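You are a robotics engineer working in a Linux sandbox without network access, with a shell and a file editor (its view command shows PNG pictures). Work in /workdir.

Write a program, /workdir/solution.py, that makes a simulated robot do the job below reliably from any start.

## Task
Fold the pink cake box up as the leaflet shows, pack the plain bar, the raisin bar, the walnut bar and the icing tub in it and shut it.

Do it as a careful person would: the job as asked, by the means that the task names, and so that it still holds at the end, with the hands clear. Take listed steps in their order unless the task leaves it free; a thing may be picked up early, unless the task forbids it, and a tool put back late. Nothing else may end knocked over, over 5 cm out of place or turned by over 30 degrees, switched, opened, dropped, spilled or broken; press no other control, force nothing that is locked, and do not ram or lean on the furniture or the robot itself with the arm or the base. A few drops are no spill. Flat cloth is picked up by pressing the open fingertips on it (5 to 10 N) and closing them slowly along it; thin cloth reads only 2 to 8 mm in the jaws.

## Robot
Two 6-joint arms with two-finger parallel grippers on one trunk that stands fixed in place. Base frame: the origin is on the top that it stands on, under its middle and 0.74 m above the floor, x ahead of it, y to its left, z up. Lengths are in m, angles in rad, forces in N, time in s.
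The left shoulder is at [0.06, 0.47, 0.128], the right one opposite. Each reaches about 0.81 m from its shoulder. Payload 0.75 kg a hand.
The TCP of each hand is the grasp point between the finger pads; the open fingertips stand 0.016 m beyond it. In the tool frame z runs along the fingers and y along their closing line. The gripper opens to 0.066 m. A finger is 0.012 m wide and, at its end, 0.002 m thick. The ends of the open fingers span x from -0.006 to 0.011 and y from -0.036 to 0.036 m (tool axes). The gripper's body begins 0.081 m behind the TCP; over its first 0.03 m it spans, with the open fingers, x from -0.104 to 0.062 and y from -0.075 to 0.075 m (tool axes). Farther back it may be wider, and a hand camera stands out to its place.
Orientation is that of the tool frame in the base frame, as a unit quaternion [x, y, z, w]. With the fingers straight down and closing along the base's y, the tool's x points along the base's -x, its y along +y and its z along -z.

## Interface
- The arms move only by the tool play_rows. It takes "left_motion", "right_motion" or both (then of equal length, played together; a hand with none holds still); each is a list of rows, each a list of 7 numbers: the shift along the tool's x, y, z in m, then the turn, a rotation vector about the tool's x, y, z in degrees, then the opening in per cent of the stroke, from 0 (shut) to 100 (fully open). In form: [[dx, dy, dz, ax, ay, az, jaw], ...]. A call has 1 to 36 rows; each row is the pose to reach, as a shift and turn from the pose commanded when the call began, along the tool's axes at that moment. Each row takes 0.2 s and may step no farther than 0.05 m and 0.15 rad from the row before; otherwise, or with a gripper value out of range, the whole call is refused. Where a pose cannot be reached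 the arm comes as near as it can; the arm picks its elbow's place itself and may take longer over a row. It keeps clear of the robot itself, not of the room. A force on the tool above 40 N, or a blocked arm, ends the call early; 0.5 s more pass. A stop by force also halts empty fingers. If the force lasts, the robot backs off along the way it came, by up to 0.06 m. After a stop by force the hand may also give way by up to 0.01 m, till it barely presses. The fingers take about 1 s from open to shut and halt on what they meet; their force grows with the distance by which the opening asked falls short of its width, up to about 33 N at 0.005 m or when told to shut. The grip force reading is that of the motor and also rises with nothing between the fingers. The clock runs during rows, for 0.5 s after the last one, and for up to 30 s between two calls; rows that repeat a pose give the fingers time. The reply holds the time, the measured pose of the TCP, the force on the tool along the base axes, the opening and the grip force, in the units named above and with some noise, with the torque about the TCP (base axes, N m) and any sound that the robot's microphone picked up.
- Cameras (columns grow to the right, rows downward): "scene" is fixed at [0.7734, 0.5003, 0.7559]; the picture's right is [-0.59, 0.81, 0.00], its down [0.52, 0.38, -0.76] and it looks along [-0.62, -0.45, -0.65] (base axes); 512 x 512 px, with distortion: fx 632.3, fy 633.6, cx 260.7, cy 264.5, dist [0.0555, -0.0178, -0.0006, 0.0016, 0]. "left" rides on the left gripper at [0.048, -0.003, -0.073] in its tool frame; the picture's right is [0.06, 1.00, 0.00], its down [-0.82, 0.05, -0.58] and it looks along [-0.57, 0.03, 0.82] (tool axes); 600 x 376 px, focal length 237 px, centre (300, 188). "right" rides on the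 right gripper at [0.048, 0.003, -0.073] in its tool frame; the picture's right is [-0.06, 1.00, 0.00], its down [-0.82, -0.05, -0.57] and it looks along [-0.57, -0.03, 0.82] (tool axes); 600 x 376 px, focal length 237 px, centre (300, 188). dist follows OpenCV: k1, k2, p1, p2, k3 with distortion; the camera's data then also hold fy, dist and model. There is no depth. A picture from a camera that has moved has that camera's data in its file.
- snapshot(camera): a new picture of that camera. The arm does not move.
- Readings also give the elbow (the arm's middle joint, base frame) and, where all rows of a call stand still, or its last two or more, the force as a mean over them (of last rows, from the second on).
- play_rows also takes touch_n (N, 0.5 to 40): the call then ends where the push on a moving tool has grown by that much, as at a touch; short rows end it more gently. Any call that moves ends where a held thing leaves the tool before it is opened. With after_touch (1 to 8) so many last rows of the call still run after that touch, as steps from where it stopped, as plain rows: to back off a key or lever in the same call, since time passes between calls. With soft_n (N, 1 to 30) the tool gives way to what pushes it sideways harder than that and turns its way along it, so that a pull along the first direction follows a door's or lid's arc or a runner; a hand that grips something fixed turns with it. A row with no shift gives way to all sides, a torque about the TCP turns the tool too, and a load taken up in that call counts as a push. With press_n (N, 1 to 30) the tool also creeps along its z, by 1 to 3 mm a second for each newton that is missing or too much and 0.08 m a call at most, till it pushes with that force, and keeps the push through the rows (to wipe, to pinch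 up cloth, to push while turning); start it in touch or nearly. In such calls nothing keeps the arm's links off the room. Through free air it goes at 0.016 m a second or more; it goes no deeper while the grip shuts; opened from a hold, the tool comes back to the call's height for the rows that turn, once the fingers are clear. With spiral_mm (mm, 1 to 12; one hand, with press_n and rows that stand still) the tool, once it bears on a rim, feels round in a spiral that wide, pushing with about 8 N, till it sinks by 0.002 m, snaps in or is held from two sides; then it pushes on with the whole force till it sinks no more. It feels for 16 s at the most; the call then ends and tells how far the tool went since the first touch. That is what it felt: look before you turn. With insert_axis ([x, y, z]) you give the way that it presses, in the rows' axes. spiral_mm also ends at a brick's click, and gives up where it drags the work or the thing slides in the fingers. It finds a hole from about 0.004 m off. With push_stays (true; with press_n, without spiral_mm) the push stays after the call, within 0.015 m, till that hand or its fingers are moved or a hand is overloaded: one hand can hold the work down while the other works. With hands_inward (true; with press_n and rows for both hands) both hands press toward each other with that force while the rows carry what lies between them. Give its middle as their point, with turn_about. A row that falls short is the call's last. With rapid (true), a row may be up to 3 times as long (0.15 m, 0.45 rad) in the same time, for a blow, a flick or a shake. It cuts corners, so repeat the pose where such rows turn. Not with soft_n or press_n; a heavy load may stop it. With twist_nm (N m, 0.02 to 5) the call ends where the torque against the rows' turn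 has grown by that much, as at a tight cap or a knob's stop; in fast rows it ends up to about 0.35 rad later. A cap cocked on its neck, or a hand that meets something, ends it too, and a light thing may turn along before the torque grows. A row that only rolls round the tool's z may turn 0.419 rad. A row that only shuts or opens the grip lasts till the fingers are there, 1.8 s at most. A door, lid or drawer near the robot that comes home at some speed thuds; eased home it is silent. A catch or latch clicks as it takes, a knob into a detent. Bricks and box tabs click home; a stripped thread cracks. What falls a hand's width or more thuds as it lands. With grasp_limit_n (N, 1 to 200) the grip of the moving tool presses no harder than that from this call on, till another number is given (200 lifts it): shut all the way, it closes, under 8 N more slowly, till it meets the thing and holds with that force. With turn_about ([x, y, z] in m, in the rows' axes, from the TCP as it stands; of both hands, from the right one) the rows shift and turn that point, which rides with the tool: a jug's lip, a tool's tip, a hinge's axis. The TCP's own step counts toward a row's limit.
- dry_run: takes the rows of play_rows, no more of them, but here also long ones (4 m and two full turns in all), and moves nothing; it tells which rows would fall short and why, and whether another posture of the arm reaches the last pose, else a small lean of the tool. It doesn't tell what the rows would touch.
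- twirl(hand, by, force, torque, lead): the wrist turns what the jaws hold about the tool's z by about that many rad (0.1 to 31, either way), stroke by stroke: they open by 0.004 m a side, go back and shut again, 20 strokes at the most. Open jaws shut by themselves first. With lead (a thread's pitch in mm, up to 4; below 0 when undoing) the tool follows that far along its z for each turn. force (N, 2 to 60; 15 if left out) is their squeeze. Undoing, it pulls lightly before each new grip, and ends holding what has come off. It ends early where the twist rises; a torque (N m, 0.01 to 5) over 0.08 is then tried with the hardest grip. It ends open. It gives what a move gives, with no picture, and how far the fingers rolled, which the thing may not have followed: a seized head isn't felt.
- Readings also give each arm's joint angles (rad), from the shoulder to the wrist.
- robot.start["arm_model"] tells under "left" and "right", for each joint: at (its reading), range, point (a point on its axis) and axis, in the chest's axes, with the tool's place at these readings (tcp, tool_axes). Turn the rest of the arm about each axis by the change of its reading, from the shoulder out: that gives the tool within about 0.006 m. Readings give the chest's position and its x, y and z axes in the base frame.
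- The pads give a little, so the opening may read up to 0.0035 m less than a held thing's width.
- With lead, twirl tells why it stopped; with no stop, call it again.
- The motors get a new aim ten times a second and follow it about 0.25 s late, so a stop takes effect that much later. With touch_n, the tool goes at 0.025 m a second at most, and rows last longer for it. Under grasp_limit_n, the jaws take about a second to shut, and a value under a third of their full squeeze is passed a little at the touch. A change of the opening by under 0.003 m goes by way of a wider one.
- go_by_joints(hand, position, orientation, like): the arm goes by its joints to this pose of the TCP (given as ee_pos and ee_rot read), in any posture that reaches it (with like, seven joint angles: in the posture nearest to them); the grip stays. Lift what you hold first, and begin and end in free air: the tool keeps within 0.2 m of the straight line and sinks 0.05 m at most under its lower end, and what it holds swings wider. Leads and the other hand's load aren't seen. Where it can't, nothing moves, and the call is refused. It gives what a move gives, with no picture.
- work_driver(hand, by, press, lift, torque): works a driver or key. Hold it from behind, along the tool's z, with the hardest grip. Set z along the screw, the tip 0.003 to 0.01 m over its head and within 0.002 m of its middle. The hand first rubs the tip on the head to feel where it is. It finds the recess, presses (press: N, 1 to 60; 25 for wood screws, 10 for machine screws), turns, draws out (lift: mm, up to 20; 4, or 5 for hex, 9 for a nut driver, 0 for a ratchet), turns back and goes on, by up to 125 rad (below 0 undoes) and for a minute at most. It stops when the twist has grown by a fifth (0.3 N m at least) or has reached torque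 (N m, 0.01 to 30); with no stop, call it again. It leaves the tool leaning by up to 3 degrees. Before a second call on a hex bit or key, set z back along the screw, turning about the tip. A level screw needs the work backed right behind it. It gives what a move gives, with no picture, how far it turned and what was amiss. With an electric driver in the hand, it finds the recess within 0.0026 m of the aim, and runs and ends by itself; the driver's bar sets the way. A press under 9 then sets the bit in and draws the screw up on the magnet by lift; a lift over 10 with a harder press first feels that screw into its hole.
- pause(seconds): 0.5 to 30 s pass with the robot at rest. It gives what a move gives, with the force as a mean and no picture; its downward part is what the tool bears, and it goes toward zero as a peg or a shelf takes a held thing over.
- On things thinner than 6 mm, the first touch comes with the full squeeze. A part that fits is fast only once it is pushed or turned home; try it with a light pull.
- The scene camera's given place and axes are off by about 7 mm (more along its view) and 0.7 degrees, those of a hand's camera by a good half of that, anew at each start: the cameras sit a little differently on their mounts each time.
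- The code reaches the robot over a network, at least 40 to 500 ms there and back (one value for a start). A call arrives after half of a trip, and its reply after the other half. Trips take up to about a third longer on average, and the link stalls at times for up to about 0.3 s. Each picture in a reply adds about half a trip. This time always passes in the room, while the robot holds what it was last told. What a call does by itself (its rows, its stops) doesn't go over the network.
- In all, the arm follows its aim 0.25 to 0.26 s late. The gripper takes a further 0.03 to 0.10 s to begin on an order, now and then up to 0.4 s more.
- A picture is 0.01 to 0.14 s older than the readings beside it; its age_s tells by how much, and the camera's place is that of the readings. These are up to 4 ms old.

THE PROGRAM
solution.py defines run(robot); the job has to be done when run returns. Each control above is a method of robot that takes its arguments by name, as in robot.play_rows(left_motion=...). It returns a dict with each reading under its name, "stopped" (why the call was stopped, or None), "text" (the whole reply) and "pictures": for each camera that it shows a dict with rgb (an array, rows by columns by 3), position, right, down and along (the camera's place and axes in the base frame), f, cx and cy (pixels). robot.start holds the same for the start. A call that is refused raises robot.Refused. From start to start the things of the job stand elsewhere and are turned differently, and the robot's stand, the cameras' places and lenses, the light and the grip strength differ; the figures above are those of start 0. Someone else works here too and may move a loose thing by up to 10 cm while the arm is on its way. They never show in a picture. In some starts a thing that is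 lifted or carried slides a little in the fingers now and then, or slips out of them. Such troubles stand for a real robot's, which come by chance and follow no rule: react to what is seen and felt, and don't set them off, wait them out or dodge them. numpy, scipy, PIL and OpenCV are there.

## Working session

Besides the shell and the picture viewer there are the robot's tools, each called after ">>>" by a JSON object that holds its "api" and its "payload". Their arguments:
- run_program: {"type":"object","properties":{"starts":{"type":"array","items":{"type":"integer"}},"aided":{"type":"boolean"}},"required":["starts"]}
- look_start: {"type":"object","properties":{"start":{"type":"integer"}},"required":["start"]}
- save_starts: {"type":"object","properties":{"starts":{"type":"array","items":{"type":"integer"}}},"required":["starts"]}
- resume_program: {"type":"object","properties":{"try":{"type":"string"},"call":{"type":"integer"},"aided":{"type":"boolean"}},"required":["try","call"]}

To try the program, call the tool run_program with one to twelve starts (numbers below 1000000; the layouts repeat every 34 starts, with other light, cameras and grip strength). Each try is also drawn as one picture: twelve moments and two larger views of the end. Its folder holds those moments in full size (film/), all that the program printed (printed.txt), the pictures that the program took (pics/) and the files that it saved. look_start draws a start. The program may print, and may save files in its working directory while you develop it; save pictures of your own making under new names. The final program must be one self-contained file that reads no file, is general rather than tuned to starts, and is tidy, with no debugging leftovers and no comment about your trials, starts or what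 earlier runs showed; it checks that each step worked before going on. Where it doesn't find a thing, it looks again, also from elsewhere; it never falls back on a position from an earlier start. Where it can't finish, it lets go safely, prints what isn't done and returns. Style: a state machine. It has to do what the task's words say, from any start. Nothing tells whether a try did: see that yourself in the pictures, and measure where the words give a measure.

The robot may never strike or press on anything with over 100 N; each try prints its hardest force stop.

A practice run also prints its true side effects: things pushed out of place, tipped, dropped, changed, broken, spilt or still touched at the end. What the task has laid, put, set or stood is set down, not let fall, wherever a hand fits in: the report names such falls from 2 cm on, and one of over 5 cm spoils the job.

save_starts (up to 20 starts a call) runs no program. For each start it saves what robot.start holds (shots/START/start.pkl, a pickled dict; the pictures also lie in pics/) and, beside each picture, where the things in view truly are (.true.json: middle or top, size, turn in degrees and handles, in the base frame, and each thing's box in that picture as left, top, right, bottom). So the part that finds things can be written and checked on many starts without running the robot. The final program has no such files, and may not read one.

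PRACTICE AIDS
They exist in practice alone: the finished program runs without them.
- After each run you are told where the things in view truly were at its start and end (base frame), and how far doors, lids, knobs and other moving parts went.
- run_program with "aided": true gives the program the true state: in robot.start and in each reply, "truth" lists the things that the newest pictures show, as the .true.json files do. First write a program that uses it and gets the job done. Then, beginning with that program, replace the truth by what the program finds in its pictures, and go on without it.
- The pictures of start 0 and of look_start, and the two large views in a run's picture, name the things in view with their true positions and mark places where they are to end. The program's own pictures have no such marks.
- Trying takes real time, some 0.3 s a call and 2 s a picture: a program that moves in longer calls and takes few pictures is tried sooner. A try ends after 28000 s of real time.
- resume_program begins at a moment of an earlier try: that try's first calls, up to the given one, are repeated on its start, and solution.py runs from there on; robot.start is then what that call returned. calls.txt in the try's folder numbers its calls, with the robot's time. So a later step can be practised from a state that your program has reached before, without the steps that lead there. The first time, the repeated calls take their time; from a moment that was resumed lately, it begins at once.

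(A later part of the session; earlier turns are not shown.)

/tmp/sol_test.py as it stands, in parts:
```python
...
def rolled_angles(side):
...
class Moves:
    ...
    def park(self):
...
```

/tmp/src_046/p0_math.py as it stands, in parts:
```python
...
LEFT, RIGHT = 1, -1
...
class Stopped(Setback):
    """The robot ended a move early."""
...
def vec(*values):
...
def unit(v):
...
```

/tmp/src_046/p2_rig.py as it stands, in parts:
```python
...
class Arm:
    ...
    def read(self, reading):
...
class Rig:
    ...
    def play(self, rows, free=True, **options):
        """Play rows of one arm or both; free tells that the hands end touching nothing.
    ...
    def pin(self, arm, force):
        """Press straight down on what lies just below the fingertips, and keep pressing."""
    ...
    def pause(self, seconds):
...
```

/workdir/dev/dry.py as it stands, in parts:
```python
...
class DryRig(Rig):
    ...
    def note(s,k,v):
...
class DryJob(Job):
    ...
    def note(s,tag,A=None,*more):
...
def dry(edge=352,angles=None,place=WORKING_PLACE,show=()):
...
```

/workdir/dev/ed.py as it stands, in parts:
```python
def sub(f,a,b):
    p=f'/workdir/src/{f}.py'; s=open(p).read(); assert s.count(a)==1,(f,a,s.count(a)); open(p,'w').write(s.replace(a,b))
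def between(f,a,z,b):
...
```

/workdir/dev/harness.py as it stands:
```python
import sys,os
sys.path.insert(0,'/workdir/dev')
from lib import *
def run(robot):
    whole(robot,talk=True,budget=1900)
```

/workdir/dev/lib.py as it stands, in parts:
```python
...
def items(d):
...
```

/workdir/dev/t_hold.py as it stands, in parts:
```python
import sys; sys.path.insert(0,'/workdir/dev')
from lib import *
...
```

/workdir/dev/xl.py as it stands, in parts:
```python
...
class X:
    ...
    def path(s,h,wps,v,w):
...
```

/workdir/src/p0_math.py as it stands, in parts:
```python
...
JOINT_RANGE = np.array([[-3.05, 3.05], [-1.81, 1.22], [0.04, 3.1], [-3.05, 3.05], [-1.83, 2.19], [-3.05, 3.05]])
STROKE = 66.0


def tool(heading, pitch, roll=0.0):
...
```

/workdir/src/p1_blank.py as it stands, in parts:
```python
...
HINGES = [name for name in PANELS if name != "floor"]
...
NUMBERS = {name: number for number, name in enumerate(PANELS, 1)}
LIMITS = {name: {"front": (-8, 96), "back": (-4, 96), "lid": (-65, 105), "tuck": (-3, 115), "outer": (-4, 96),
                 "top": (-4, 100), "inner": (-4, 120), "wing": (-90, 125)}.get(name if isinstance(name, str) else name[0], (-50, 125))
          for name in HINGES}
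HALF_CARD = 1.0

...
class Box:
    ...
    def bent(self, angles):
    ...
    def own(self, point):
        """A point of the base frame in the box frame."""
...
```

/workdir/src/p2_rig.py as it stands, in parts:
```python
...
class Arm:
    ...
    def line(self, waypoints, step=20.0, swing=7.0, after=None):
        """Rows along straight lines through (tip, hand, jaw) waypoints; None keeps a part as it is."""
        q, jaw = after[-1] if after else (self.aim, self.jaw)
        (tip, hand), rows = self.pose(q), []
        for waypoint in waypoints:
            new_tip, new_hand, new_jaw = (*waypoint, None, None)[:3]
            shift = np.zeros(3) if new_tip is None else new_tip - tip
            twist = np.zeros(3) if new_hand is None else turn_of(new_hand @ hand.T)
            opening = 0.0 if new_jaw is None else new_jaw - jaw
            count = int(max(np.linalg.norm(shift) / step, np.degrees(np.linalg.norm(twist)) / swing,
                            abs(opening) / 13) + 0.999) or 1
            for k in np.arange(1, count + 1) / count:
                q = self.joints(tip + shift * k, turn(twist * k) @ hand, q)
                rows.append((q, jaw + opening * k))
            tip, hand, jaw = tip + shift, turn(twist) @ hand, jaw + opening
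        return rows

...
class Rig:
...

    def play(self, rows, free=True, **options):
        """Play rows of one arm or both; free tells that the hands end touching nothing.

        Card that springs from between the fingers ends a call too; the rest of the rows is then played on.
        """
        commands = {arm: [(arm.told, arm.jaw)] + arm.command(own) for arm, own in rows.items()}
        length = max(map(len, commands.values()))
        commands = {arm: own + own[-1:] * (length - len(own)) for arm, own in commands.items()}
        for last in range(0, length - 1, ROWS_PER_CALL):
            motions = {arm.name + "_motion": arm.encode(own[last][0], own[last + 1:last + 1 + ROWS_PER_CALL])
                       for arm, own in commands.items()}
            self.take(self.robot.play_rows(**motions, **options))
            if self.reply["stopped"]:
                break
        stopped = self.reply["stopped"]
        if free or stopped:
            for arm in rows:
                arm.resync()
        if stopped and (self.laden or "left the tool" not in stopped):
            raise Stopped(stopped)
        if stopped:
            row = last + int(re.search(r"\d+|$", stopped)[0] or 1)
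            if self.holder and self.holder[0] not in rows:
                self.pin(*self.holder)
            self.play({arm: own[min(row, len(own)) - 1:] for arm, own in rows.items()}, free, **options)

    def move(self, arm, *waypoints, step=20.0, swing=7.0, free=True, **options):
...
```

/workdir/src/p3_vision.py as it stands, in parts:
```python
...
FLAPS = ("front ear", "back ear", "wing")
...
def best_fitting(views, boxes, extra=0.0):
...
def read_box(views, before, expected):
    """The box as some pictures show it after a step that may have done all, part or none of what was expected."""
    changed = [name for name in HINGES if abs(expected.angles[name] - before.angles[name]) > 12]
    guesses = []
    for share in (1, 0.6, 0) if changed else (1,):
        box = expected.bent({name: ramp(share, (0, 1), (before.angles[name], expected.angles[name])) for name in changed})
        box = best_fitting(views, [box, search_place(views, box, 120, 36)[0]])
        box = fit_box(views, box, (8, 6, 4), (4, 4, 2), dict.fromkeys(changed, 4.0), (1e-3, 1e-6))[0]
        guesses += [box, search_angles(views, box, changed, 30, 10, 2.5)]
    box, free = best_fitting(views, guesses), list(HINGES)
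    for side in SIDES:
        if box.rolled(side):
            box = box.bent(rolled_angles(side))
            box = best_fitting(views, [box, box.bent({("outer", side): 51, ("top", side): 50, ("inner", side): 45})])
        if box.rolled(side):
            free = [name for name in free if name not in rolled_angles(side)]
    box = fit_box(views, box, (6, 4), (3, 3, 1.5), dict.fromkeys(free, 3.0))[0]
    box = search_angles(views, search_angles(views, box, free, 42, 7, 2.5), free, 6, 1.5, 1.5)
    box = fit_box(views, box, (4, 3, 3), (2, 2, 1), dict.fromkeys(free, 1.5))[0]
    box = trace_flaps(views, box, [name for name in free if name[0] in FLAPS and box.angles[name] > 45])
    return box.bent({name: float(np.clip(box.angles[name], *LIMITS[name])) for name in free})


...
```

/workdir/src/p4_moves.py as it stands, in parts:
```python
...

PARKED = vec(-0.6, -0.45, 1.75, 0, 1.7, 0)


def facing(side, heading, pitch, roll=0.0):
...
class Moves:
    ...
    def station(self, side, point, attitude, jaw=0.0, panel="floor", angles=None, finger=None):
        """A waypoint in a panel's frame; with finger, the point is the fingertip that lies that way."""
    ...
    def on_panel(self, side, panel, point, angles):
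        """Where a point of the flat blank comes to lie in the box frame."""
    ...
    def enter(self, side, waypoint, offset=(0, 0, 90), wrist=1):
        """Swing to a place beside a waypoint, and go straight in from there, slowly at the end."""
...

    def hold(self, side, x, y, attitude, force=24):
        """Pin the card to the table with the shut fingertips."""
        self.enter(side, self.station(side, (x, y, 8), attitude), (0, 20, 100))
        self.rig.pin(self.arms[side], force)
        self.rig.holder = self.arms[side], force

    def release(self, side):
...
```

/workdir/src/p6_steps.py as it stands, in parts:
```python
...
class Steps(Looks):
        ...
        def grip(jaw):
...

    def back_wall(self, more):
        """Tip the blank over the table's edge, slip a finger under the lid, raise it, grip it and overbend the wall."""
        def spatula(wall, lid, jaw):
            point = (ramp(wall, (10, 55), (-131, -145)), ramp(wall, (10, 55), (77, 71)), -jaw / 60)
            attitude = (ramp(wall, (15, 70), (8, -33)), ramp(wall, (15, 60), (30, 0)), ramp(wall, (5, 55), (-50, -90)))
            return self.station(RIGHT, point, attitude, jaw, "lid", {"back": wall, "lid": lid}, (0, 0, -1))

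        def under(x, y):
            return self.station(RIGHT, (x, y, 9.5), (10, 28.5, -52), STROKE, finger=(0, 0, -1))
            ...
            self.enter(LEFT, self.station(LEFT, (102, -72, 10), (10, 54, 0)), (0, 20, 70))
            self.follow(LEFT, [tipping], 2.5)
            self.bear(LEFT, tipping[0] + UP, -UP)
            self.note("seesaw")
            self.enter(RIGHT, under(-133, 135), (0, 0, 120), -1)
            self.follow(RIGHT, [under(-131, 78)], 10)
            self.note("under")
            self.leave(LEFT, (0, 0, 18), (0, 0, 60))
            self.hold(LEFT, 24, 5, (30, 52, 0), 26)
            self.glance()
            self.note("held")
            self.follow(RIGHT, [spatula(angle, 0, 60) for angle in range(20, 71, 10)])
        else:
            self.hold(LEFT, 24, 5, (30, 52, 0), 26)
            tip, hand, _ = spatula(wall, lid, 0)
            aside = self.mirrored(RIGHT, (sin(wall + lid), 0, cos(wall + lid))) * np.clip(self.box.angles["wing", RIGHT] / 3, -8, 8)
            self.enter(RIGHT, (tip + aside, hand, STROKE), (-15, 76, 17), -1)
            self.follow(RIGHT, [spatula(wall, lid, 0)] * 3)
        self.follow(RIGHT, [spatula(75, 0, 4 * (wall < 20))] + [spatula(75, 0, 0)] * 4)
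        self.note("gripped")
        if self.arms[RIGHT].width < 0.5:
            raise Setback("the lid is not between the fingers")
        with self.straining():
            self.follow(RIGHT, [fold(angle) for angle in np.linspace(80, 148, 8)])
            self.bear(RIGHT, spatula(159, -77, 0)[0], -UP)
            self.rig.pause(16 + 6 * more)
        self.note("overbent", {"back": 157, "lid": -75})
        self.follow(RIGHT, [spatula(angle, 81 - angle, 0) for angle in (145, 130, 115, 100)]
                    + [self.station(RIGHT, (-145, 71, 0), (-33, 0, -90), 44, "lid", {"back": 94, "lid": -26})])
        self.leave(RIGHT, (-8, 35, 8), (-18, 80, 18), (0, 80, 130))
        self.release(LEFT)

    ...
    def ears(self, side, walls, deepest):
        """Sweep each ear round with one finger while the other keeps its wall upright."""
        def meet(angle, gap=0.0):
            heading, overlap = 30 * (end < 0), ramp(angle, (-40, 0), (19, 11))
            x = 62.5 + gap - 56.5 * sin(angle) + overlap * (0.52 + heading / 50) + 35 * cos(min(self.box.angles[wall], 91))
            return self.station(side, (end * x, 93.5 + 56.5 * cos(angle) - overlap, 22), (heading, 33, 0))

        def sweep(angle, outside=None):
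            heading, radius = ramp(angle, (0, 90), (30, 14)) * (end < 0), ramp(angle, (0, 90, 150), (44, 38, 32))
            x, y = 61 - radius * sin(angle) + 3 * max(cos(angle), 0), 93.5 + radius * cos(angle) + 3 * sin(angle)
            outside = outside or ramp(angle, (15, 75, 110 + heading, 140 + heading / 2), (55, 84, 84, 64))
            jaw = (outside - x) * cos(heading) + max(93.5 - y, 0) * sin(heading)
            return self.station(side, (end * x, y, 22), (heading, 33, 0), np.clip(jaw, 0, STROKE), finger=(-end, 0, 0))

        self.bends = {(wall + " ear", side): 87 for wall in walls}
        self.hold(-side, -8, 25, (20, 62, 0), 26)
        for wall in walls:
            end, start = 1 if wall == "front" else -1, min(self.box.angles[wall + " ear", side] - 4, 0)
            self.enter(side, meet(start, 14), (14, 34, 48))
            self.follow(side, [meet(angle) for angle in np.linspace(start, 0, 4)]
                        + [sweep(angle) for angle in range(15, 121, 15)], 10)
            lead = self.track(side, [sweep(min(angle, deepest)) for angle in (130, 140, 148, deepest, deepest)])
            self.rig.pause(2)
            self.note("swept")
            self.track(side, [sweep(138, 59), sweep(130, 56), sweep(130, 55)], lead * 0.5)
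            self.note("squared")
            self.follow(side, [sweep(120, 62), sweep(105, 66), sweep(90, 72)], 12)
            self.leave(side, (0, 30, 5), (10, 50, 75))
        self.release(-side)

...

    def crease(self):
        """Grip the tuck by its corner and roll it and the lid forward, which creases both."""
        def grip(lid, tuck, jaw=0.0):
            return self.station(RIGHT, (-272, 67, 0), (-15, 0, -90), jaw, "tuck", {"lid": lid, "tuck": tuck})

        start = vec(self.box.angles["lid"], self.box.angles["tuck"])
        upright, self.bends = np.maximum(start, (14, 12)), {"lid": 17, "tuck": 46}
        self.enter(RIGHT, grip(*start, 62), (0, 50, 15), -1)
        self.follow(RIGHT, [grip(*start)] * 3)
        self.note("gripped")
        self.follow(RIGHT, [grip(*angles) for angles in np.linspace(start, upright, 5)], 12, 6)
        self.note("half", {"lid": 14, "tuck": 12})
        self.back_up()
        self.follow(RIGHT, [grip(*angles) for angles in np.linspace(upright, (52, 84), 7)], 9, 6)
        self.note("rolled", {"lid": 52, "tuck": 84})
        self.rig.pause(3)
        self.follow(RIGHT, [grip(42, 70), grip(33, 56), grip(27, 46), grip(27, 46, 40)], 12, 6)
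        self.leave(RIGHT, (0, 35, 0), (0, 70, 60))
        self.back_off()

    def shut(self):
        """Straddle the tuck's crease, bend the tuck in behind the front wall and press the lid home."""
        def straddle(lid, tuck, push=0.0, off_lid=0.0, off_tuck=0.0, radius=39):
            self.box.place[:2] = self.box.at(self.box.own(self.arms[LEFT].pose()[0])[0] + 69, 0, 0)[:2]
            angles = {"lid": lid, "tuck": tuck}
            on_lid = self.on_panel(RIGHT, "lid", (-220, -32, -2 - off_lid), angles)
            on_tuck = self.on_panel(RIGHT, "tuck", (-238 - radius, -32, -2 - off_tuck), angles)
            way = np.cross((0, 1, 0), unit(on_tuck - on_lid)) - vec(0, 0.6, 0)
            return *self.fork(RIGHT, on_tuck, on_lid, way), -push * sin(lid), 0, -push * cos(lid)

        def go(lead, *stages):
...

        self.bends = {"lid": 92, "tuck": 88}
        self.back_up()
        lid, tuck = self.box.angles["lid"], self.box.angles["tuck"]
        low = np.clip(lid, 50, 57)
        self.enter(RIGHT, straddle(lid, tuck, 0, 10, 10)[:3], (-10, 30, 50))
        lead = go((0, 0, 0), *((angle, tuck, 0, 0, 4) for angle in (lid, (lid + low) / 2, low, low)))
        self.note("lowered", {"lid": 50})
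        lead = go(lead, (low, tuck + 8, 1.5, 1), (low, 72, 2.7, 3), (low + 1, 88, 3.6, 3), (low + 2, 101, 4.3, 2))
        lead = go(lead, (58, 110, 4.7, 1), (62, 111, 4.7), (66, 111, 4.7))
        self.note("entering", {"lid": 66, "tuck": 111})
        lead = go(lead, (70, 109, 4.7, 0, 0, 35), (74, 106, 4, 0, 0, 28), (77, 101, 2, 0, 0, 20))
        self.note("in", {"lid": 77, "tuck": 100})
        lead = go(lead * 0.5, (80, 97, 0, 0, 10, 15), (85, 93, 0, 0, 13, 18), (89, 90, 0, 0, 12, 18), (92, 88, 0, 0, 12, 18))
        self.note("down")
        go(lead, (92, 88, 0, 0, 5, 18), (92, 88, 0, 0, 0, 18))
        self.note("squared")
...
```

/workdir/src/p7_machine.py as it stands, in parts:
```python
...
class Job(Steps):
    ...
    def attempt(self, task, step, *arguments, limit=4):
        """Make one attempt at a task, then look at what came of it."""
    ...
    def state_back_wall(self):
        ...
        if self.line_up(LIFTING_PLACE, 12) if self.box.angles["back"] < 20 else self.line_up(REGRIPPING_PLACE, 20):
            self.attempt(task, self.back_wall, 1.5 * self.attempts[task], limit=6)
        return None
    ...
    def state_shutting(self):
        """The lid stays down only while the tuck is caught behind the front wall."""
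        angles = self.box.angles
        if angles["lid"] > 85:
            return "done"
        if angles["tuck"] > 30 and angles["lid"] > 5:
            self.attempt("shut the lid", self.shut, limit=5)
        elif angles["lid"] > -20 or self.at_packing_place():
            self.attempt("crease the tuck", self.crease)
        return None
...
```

```bash
cd /workdir; export OMP_NUM_THREADS=1 OPENBLAS_NUM_THREADS=1; rm -rf /tmp/src_048; cp -r src /tmp/src_048; cat dev/ed.py; cat > /tmp/e1.py <<'E'
import sys; sys.path.insert(0,'/workdir/dev')
from ed import *
import os; os.chdir('/workdir/src')
def sub(f,a,b):
    t=open(f).read(); assert t.count(a)==1,(f,a,t.count(a)); open(f,'w').write(t.replace(a,b))
sub('p0_math.py','STROKE = 66.0\n','STROKE = 66.0\nJAW_STEP = 4.8  # a smaller change of the opening may go by way of a wider one\n')
sub('p1_blank.py','''LIMITS = {name: {"front": (-8, 96), "back": (-4, 96), "lid": (-65, 105), "tuck": (-3, 115), "outer": (-4, 96),
                 "top": (-4, 100), "inner": (-4, 120), "wing": (-90, 125)}.get(name if isinstance(name, str) else name[0], (-50, 125))
          for name in HINGES}
''','''AT_REST = {"front": (-8, 96), "back": (-4, 96), "lid": (-65, 105), "tuck": (-20, 115), "outer": (-4, 96),
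           "top": (-4, 100), "inner": (-4, 120), "wing": (-90, 110), "front ear": (-50, 104), "back ear": (-50, 104)}
LIMITS = {name: AT_REST[name if isinstance(name, str) else name[0]] for name in HINGES}
''')
sub('p2_rig.py','''                rows.append((q, jaw + opening * k))
''','''                rows.append((q, jaw + opening * (k if abs(opening) > 2.1 * JAW_STEP else 1)))
''')
sub('p2_rig.py','''    def play(self, rows, free=True, **options):
        """Play rows of one arm or both; free tells that the hands end touching nothing.

        Card that springs from between the fingers ends a call too; the rest of the rows is then played on.
        """
''','''    def play(self, rows, free=True, restarts=4, **options):
        """Play rows of one arm or both; free tells that the hands end touching nothing.

        Card that springs from between the fingers ends a call too, and so does a jolt of the hand that pins the card.
        The rest of the rows is then played on.
        """
''')
sub('p2_rig.py','''        if stopped and (self.laden or "left the tool" not in stopped):
            raise Stopped(stopped)
        if stopped:
            row = last + int(re.search(r"\\d+|$", stopped)[0] or 1)
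            if self.holder and self.holder[0] not in rows:
                self.pin(*self.holder)
            self.play({arm: own[min(row, len(own)) - 1:] for arm, own in rows.items()}, free, **options)
''','''        if not stopped:
            return
        pinned = self.holder is not None and self.holder[0] not in rows
        harmless = ("left the tool" in stopped and not self.laden) or (pinned and self.holder[0].name + " hand" in stopped)
        if not (harmless and restarts):
            raise Stopped(stopped)
        if pinned:
            self.pin(*self.holder)
        row = last + int(re.search(r"\\d+|$", stopped)[0] or 1)
        self.play({arm: own[min(row, len(own)) - 1:] for arm, own in rows.items()}, free, restarts - 1, **options)
''')
sub('p3_vision.py','''    box, free = best_fitting(views, guesses), list(HINGES)
''','''    box, free = best_fitting(views, guesses), list(HINGES)
    for flap in (name for name in changed if name[0] in FLAPS):
        box = best_fitting(views, [box.bent({flap: guess.angles[flap]}) for guess in (box, before, expected)])
''')
sub('p4_moves.py','''    def hold(self, side, x, y, attitude, force=24):
        """Pin the card to the table with the shut fingertips."""
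        self.enter(side, self.station(side, (x, y, 8), attitude), (0, 20, 100))
        self.rig.pin(self.arms[side], force)
        self.rig.holder = self.arms[side], force
''','''    def hold(self, side, x, y, attitude):
        """Pin the card to the table with the shut fingertips."""
        self.enter(side, self.station(side, (x, y, 8), attitude), (0, 20, 100))
        self.rig.pin(self.arms[side], HOLDING_FORCE)
        self.rig.holder = self.arms[side], HOLDING_FORCE
''')
sub('p4_moves.py','PARKED = vec(-0.6, -0.45, 1.75, 0, 1.7, 0)\n','PARKED = vec(-0.6, -0.45, 1.75, 0, 1.7, 0)\nHOLDING_FORCE = 24\n')
t=open('p6_steps.py').read(); t=t.replace('(30, 52, 0), 26)','(30, 52, 0))').replace('(20, 62, 0), 26)','(20, 62, 0))'); open('p6_steps.py','w').write(t)
sub('p6_steps.py','def back_wall(self, more):','def back_wall(self, seconds):')
sub('p6_steps.py','self.rig.pause(16 + 6 * more)','self.rig.pause(seconds)')
sub('p7_machine.py','self.back_wall, 1.5 * self.attempts[task], limit=6)','self.back_wall, 28 if self.attempts[task] else 16, limit=6)')
sub('p6_steps.py','''        self.bends = {(wall + " ear", side): 87 for wall in walls}
''','')
sub('p6_steps.py','''            self.enter(side, meet(start, 14), (14, 34, 48))
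''','''            self.enter(side, meet(start, 14), (14, 34, 48))
            self.bends[wall + " ear", side] = 87
''')
sub('p6_steps.py','def crease(self):','def crease(self, more):')
sub('p6_steps.py','''        upright, self.bends = np.maximum(start, (14, 12)), {"lid": 17, "tuck": 46}
''','''        upright, rolled = np.maximum(start, (14, 12)), (138 - self.box.angles["back"] - more, 84 + more)
        self.bends = {"lid": max(start[0] - 10, 17), "tuck": 46}
''')
sub('p6_steps.py','np.linspace(upright, (52, 84), 7)','np.linspace(upright, rolled, 7)')
sub('p6_steps.py','[grip(42, 70), grip(33, 56), grip(27, 46), grip(27, 46, 40)]','[grip(*angles) for angles in np.linspace(rolled, (27, 46), 4)[1:]] + [grip(27, 46, 40)]')
sub('p6_steps.py','off_tuck=0.0, radius=39','off_tuck=0.0, radius=35')
sub('p6_steps.py','''            on_tuck = self.on_panel(RIGHT, "tuck", (-238 - radius, -32, -2 - off_tuck), angles)
            way = np.cross((0, 1, 0), unit(on_tuck - on_lid)) - vec(0, 0.6, 0)
''','''            span = self.on_panel(RIGHT, "tuck", (-238 - radius, -32, -2 - off_tuck), angles) - on_lid
            on_tuck = on_lid + unit(span) * JAW_STEP * round(np.linalg.norm(span) / JAW_STEP)
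            way = np.cross((0, 1, 0), unit(span)) - vec(0, 0.6, 0)
''')
sub('p6_steps.py','(low + 2, 101, 4.3, 2))','(low + 2, 99, 4.3, 2))')
sub('p6_steps.py','go(lead, (58, 110, 4.7, 1), (62, 111, 4.7), (66, 111, 4.7))','go(lead, (58, 107, 4.7, 1), (62, 107, 4.7), (66, 107, 4.7))')
sub('p6_steps.py','(70, 109, 4.7, 0, 0, 35), (74, 106, 4, 0, 0, 28)','(70, 106, 4.7, 0, 0, 32), (74, 104, 4, 0, 0, 27)')
sub('p6_steps.py','''        lead = go(lead * 0.5, (80, 97, 0, 0, 10, 15), (85, 93, 0, 0, 13, 18), (89, 90, 0, 0, 12, 18), (92, 88, 0, 0, 12, 18))
''','''        lead = go(lead * 0.5, (80, 97, 0, 0, 14, 14), *((angle, 178 - angle, 0, 0, 20, 16) for angle in (85, 89, 92)))
''')
sub('p6_steps.py','(92, 88, 0, 0, 5, 18), (92, 88, 0, 0, 0, 18))','(92, 88, 0, 0, 8, 18), (92, 88, 0, 0, 0, 18))')
sub('p7_machine.py','''        angles = self.box.angles
        if angles["lid"] > 85:
            return "done"
''','''        angles, task = self.box.angles, "crease the tuck"
        if angles["back"] + angles["lid"] > 176:
            return "done"
''')
sub('p7_machine.py','self.attempt("crease the tuck", self.crease)','self.attempt(task, self.crease, 14 * min(self.attempts[task], 2), limit=5)')
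E
python /tmp/e1.py; cat dev/t_dry.py | tail -25
```

```text
def sub(f,a,b):
    p=f'/workdir/src/{f}.py'; s=open(p).read(); assert s.count(a)==1,(f,a,s.count(a)); open(p,'w').write(s.replace(a,b))
def between(f,a,z,b):
    p=f'/workdir/src/{f}.py'; s=open(p).read(); assert s.count(a)==1,(f,a,s.count(a)); i=s.index(a); k=s.index(z,i+1) if z else len(s); open(p,'w').write(s[:i]+b+s[k:])
from dry import *
DryRig.holder=None
for edge in (305,352):
    print('EDGE',edge)
    j=dry(edge,None,LIFTING_PLACE)
    def do(f,*a): f(*a); j.note(f.__name__.upper())
    do(j.back_wall,0)
    do(j.drag,WORKING_PLACE+(edge,0,0))
    j.box=j.box.bent({(w+' ear',k):88 for w in('back','front') for k in SIDES}|{'front':90,('outer',-1):51,('top',-1):36,('inner',-1):70})
    do(j.side_wall,-1)
    j.box=j.box.bent({'front':78,('outer',-1):51,('top',-1):36,('inner',-1):70})
    do(j.side_wall,-1)
for k in range(34):
    f=glob.glob(f'/workdir/shots/{k}/pics/*scene.true.json')[0]; t=json.load(open(f)); t=t if isinstance(t,list) else t.get('things',t)
    b=[x for x in t if x['name']=='pink cake box'][0]; p=vec(b['centre'][0]*1000,b['centre'][1]*1000,wrap(b['yaw']-90,180))
    for edge in (305,352):
        j=dry(edge); j.box=Box(*p); j.rig.panels=False; j.drag(LIFTING_PLACE+(edge,0,0)); w={a:round(v[0]) for a,v in j.rig.worst.items() if v[0]<(25 if 'pole' in a or 'hands' in a else 8) and a!='step'}
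        if w: print(k,edge,w)
```

```bash
cd /workdir/dev; export OMP_NUM_THREADS=1 OPENBLAS_NUM_THREADS=1; cat > t_dry3.py <<'E'
from dry import *
tray={'back':86,'front':88,('wing',1):92,('wing',-1):92}|rolled_angles(1)|rolled_angles(-1)
def go(A,f,*a,pl=PACKING_PLACE):
    j=dry(305,tray|A); j.box=Box(*pl,tray|A); j.park(); j.rig.worst={}; j.rig.panels=True; print('---',f,A,a); getattr(j,f)(*a); j.note('end')
go({'lid':-32},'crease',0)
go({'lid':57,'tuck':-6,'back':91},'crease',14)
go({'lid':45,'tuck':26,'back':91},'crease',28)
go({'lid':16,'tuck':47},'shut')
go({'lid':45,'tuck':35,'back':91},'shut')
E
python t_dry3.py 2>&1 | cut -c1-260; time python t_obs.py 048_start1053 048_start1047 048_start1045 048_start1049 2>&1 | cut -c1-200
```

```text
--- crease {'lid': -32} (0,)
gripped  r.sing=0@2
half  
rolled  l.rail/pole=-2@7 l.f-/back=0@8 l.f+/back=1@8 l.f+/lid=6@8 l.f-/lid=1@8
end  l.f+/back=1@12 l.f+/lid=5@12 l.f-/back=0@12 l.f-/lid=1@12 l.rail/pole=10@12
--- crease {'lid': 57, 'tuck': -6, 'back': 91} (14,)
gripped  r.sing=2@2
half  
rolled  l.rail/pole=-2@7 l.f+/back=2@8 l.f-/back=1@8 l.f+/lid=10@8 l.f-/lid=6@8
end  l.f+/back=2@12 l.f+/lid=10@12 l.f-/back=1@12 l.f-/lid=5@12 l.rail/pole=10@12
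--- crease {'lid': 45, 'tuck': 26, 'back': 91} (28,)
gripped  r.sing=0@2
half  
rolled  l.rail/pole=-2@7 l.f+/back=2@8 l.f-/back=1@8 l.f+/lid=10@8 l.f-/lid=6@8
end  l.f+/back=2@12 l.f+/lid=10@12 l.f-/back=1@12 l.f-/lid=5@12 l.rail/pole=10@12
--- shut {'lid': 16, 'tuck': 47} ()
lowered  l.rail/pole=-2@3 l.f-/back=0@4 l.f+/back=1@4 l.f+/lid=6@4 l.f-/lid=1@4 r.f+/lid=10@6 r.f-/tuck=10@6 r.cam/tuck=1@9 r.rail/tuck=1@10
entering  r.cam/tuck=1@17 r.rail/tuck=11@17
in  
down  
squared  
end  r.f+/lid=0@27 r.f+/tuck=0@27 r.f-/front=0@27 r.f-/tuck=1@27 l.f+/back=2@28 l.f+/lid=8@28 l.f-/back=2@28 l.f-/lid=3@28 l.rail/pole=10@28
--- shut {'lid': 45, 'tuck': 35, 'back': 91} ()
lowered  l.rail/pole=-2@3 l.f+/back=2@4 l.f-/back=1@4 l.f+/lid=10@4 l.f-/lid=5@4 r.f+/lid=10@6 r.f-/tuck=10@6
entering  r.cam/tuck=0@15 r.rail/tuck=5@17
in  
down  
squared  
end  r.f+/lid=0@27 r.f+/tuck=0@27 r.f-/front=1@27 r.f-/tuck=1@27 l.f+/back=4@28 l.f-/back=4@28 l.f-/lid=8@28 l.rail/pole=10@28
art1053 56  for the back wall [ 4.4  0.1 -0.4] {}
art1053 95 fold the back wall [ 4.1  2.6 -0.6] {}
art1053 202 fold the left ears [ 3.6  0.6 -0.2] {}
art1053 227 fold the left ears [ 3.6  0.1 -0.4] {}
art1053 280 oll the right wall [ 3.8 -0.2  0. ] {}
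art1053 312 oll the right wall [3.8 1.4 0.3] {'be-': '90/-27'}
art1053 322 tch the right wall [4.2 1.5 0.4] {'tuck': '8/-0', 'be-': '90/-27'}
art1053 361 roll the left wall [ 4.1 -1.2 -0.2] {'be-': '90/-27'}
art1053 373 atch the left wall [ 4.3 -0.5 -0.3] {'tuck': '6/-0', 'be-': '90/-27'}
art1053 387 tray to the things [ 4.2 -0.8 -0.4] {}
art1053 418 old the right wing [ 3.5 -1.3 -0.1] {'be-': '90/-27'}
art1053 577 crease the tuck [ 3.7 -1.1 -0.4] {}
art1053 616 shut the lid [ 4.  -0.6 -0.6] {'wing+': '110/92', 'wing-': '110/91', 'be-': '90/-27'}
art1047 86 fold the back wall [5.  3.8 0.4] {'out-': '10/0', 'fe-': '20/-0', 'back': '0/24', 'front': '41/1', 'fe+': '31/1'}
art1047 106  for the back wall [2.9 2.2 0.1] {'be-': '-7/1'}
art1047 147 fold the back wall [1.  1.6 0.2] {'tuck': '-10/0'}
art1047 176 fold the back wall [0.7 2.3 0.7] {'tuck': '-10/0'}
art1047 630 shut the lid [-0.3  0.6  0.3] {'wing+': '110/93', 'wing-': '110/93'}
art1047 668 shut the lid [-0.1  0.1  0.3] {'wing+': '110/93', 'wing-': '110/93'}
art1045 61  for the back wall [ 2.  -4.8 -0.5] {}
art1045 118 for the front wall [ 1.6 -4.8 -0.6] {}
art1045 146 old the front wall [ 1.4 -4.3 -0.5] {}
art1045 190 old the right ears [ 2.4 -4.4 -0.1] {}
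art1045 471 ack the raisin bar [ 2.1 -3.1  0.1] {'tuck': '-10/1'}
art1045 495 ack the walnut bar [ 3.2 -3.   0.3] {'tuck': '-6/1'}
art1045 550 crease the tuck [ 2.1 -3.5 -0.2] {}
art1045 618 crease the tuck [ 2.4 -3.8 -0.3] {}
art1049 61  for the back wall [4.  0.1 0.4] {}
art1049 239 fold the left ears [2.3 1.1 0.3] {'wing+': '-34/-26'}
art1049 307 roll the left wall [ 4.1  1.2 -0.2] {}
art1049 320 tray to the things [3.8 0.3 0.4] {}
art1049 550 shut the lid [2.5 0.3 0.4] {'wing+': '65/91', 'wing-': '110/91', 'tuck': '98/84'}
place mean [ 2.4 -0.4  0. ] sd [1.3 2.  0.4] time 2.3510949221785706
back:-9.5±21.9 back^:0.1±0.6 be:0.1±1.2 be^:0.5±0.0 fe:-0.5±0.9 fe^:0.5±0.0 front:1.5±1.2 front^:2.2±0.5 in:-0.4±2.0 in^:-1.2±0.3 lid:-0.1±0.9 lid^:0.3±1.0 out:0.5±1.7 out^:0.5±0.0 top:-0.4±1.8 top^:1
real	1m42.508s
user	3m18.512s
sys	0m0.459s
```

```bash
cd /workdir; sed -i 's/"tuck": (-20, 115)/"tuck": (-6, 115)/' src/p1_blank.py; cp dev/harness.py solution.py
```

```text
(no output)
```

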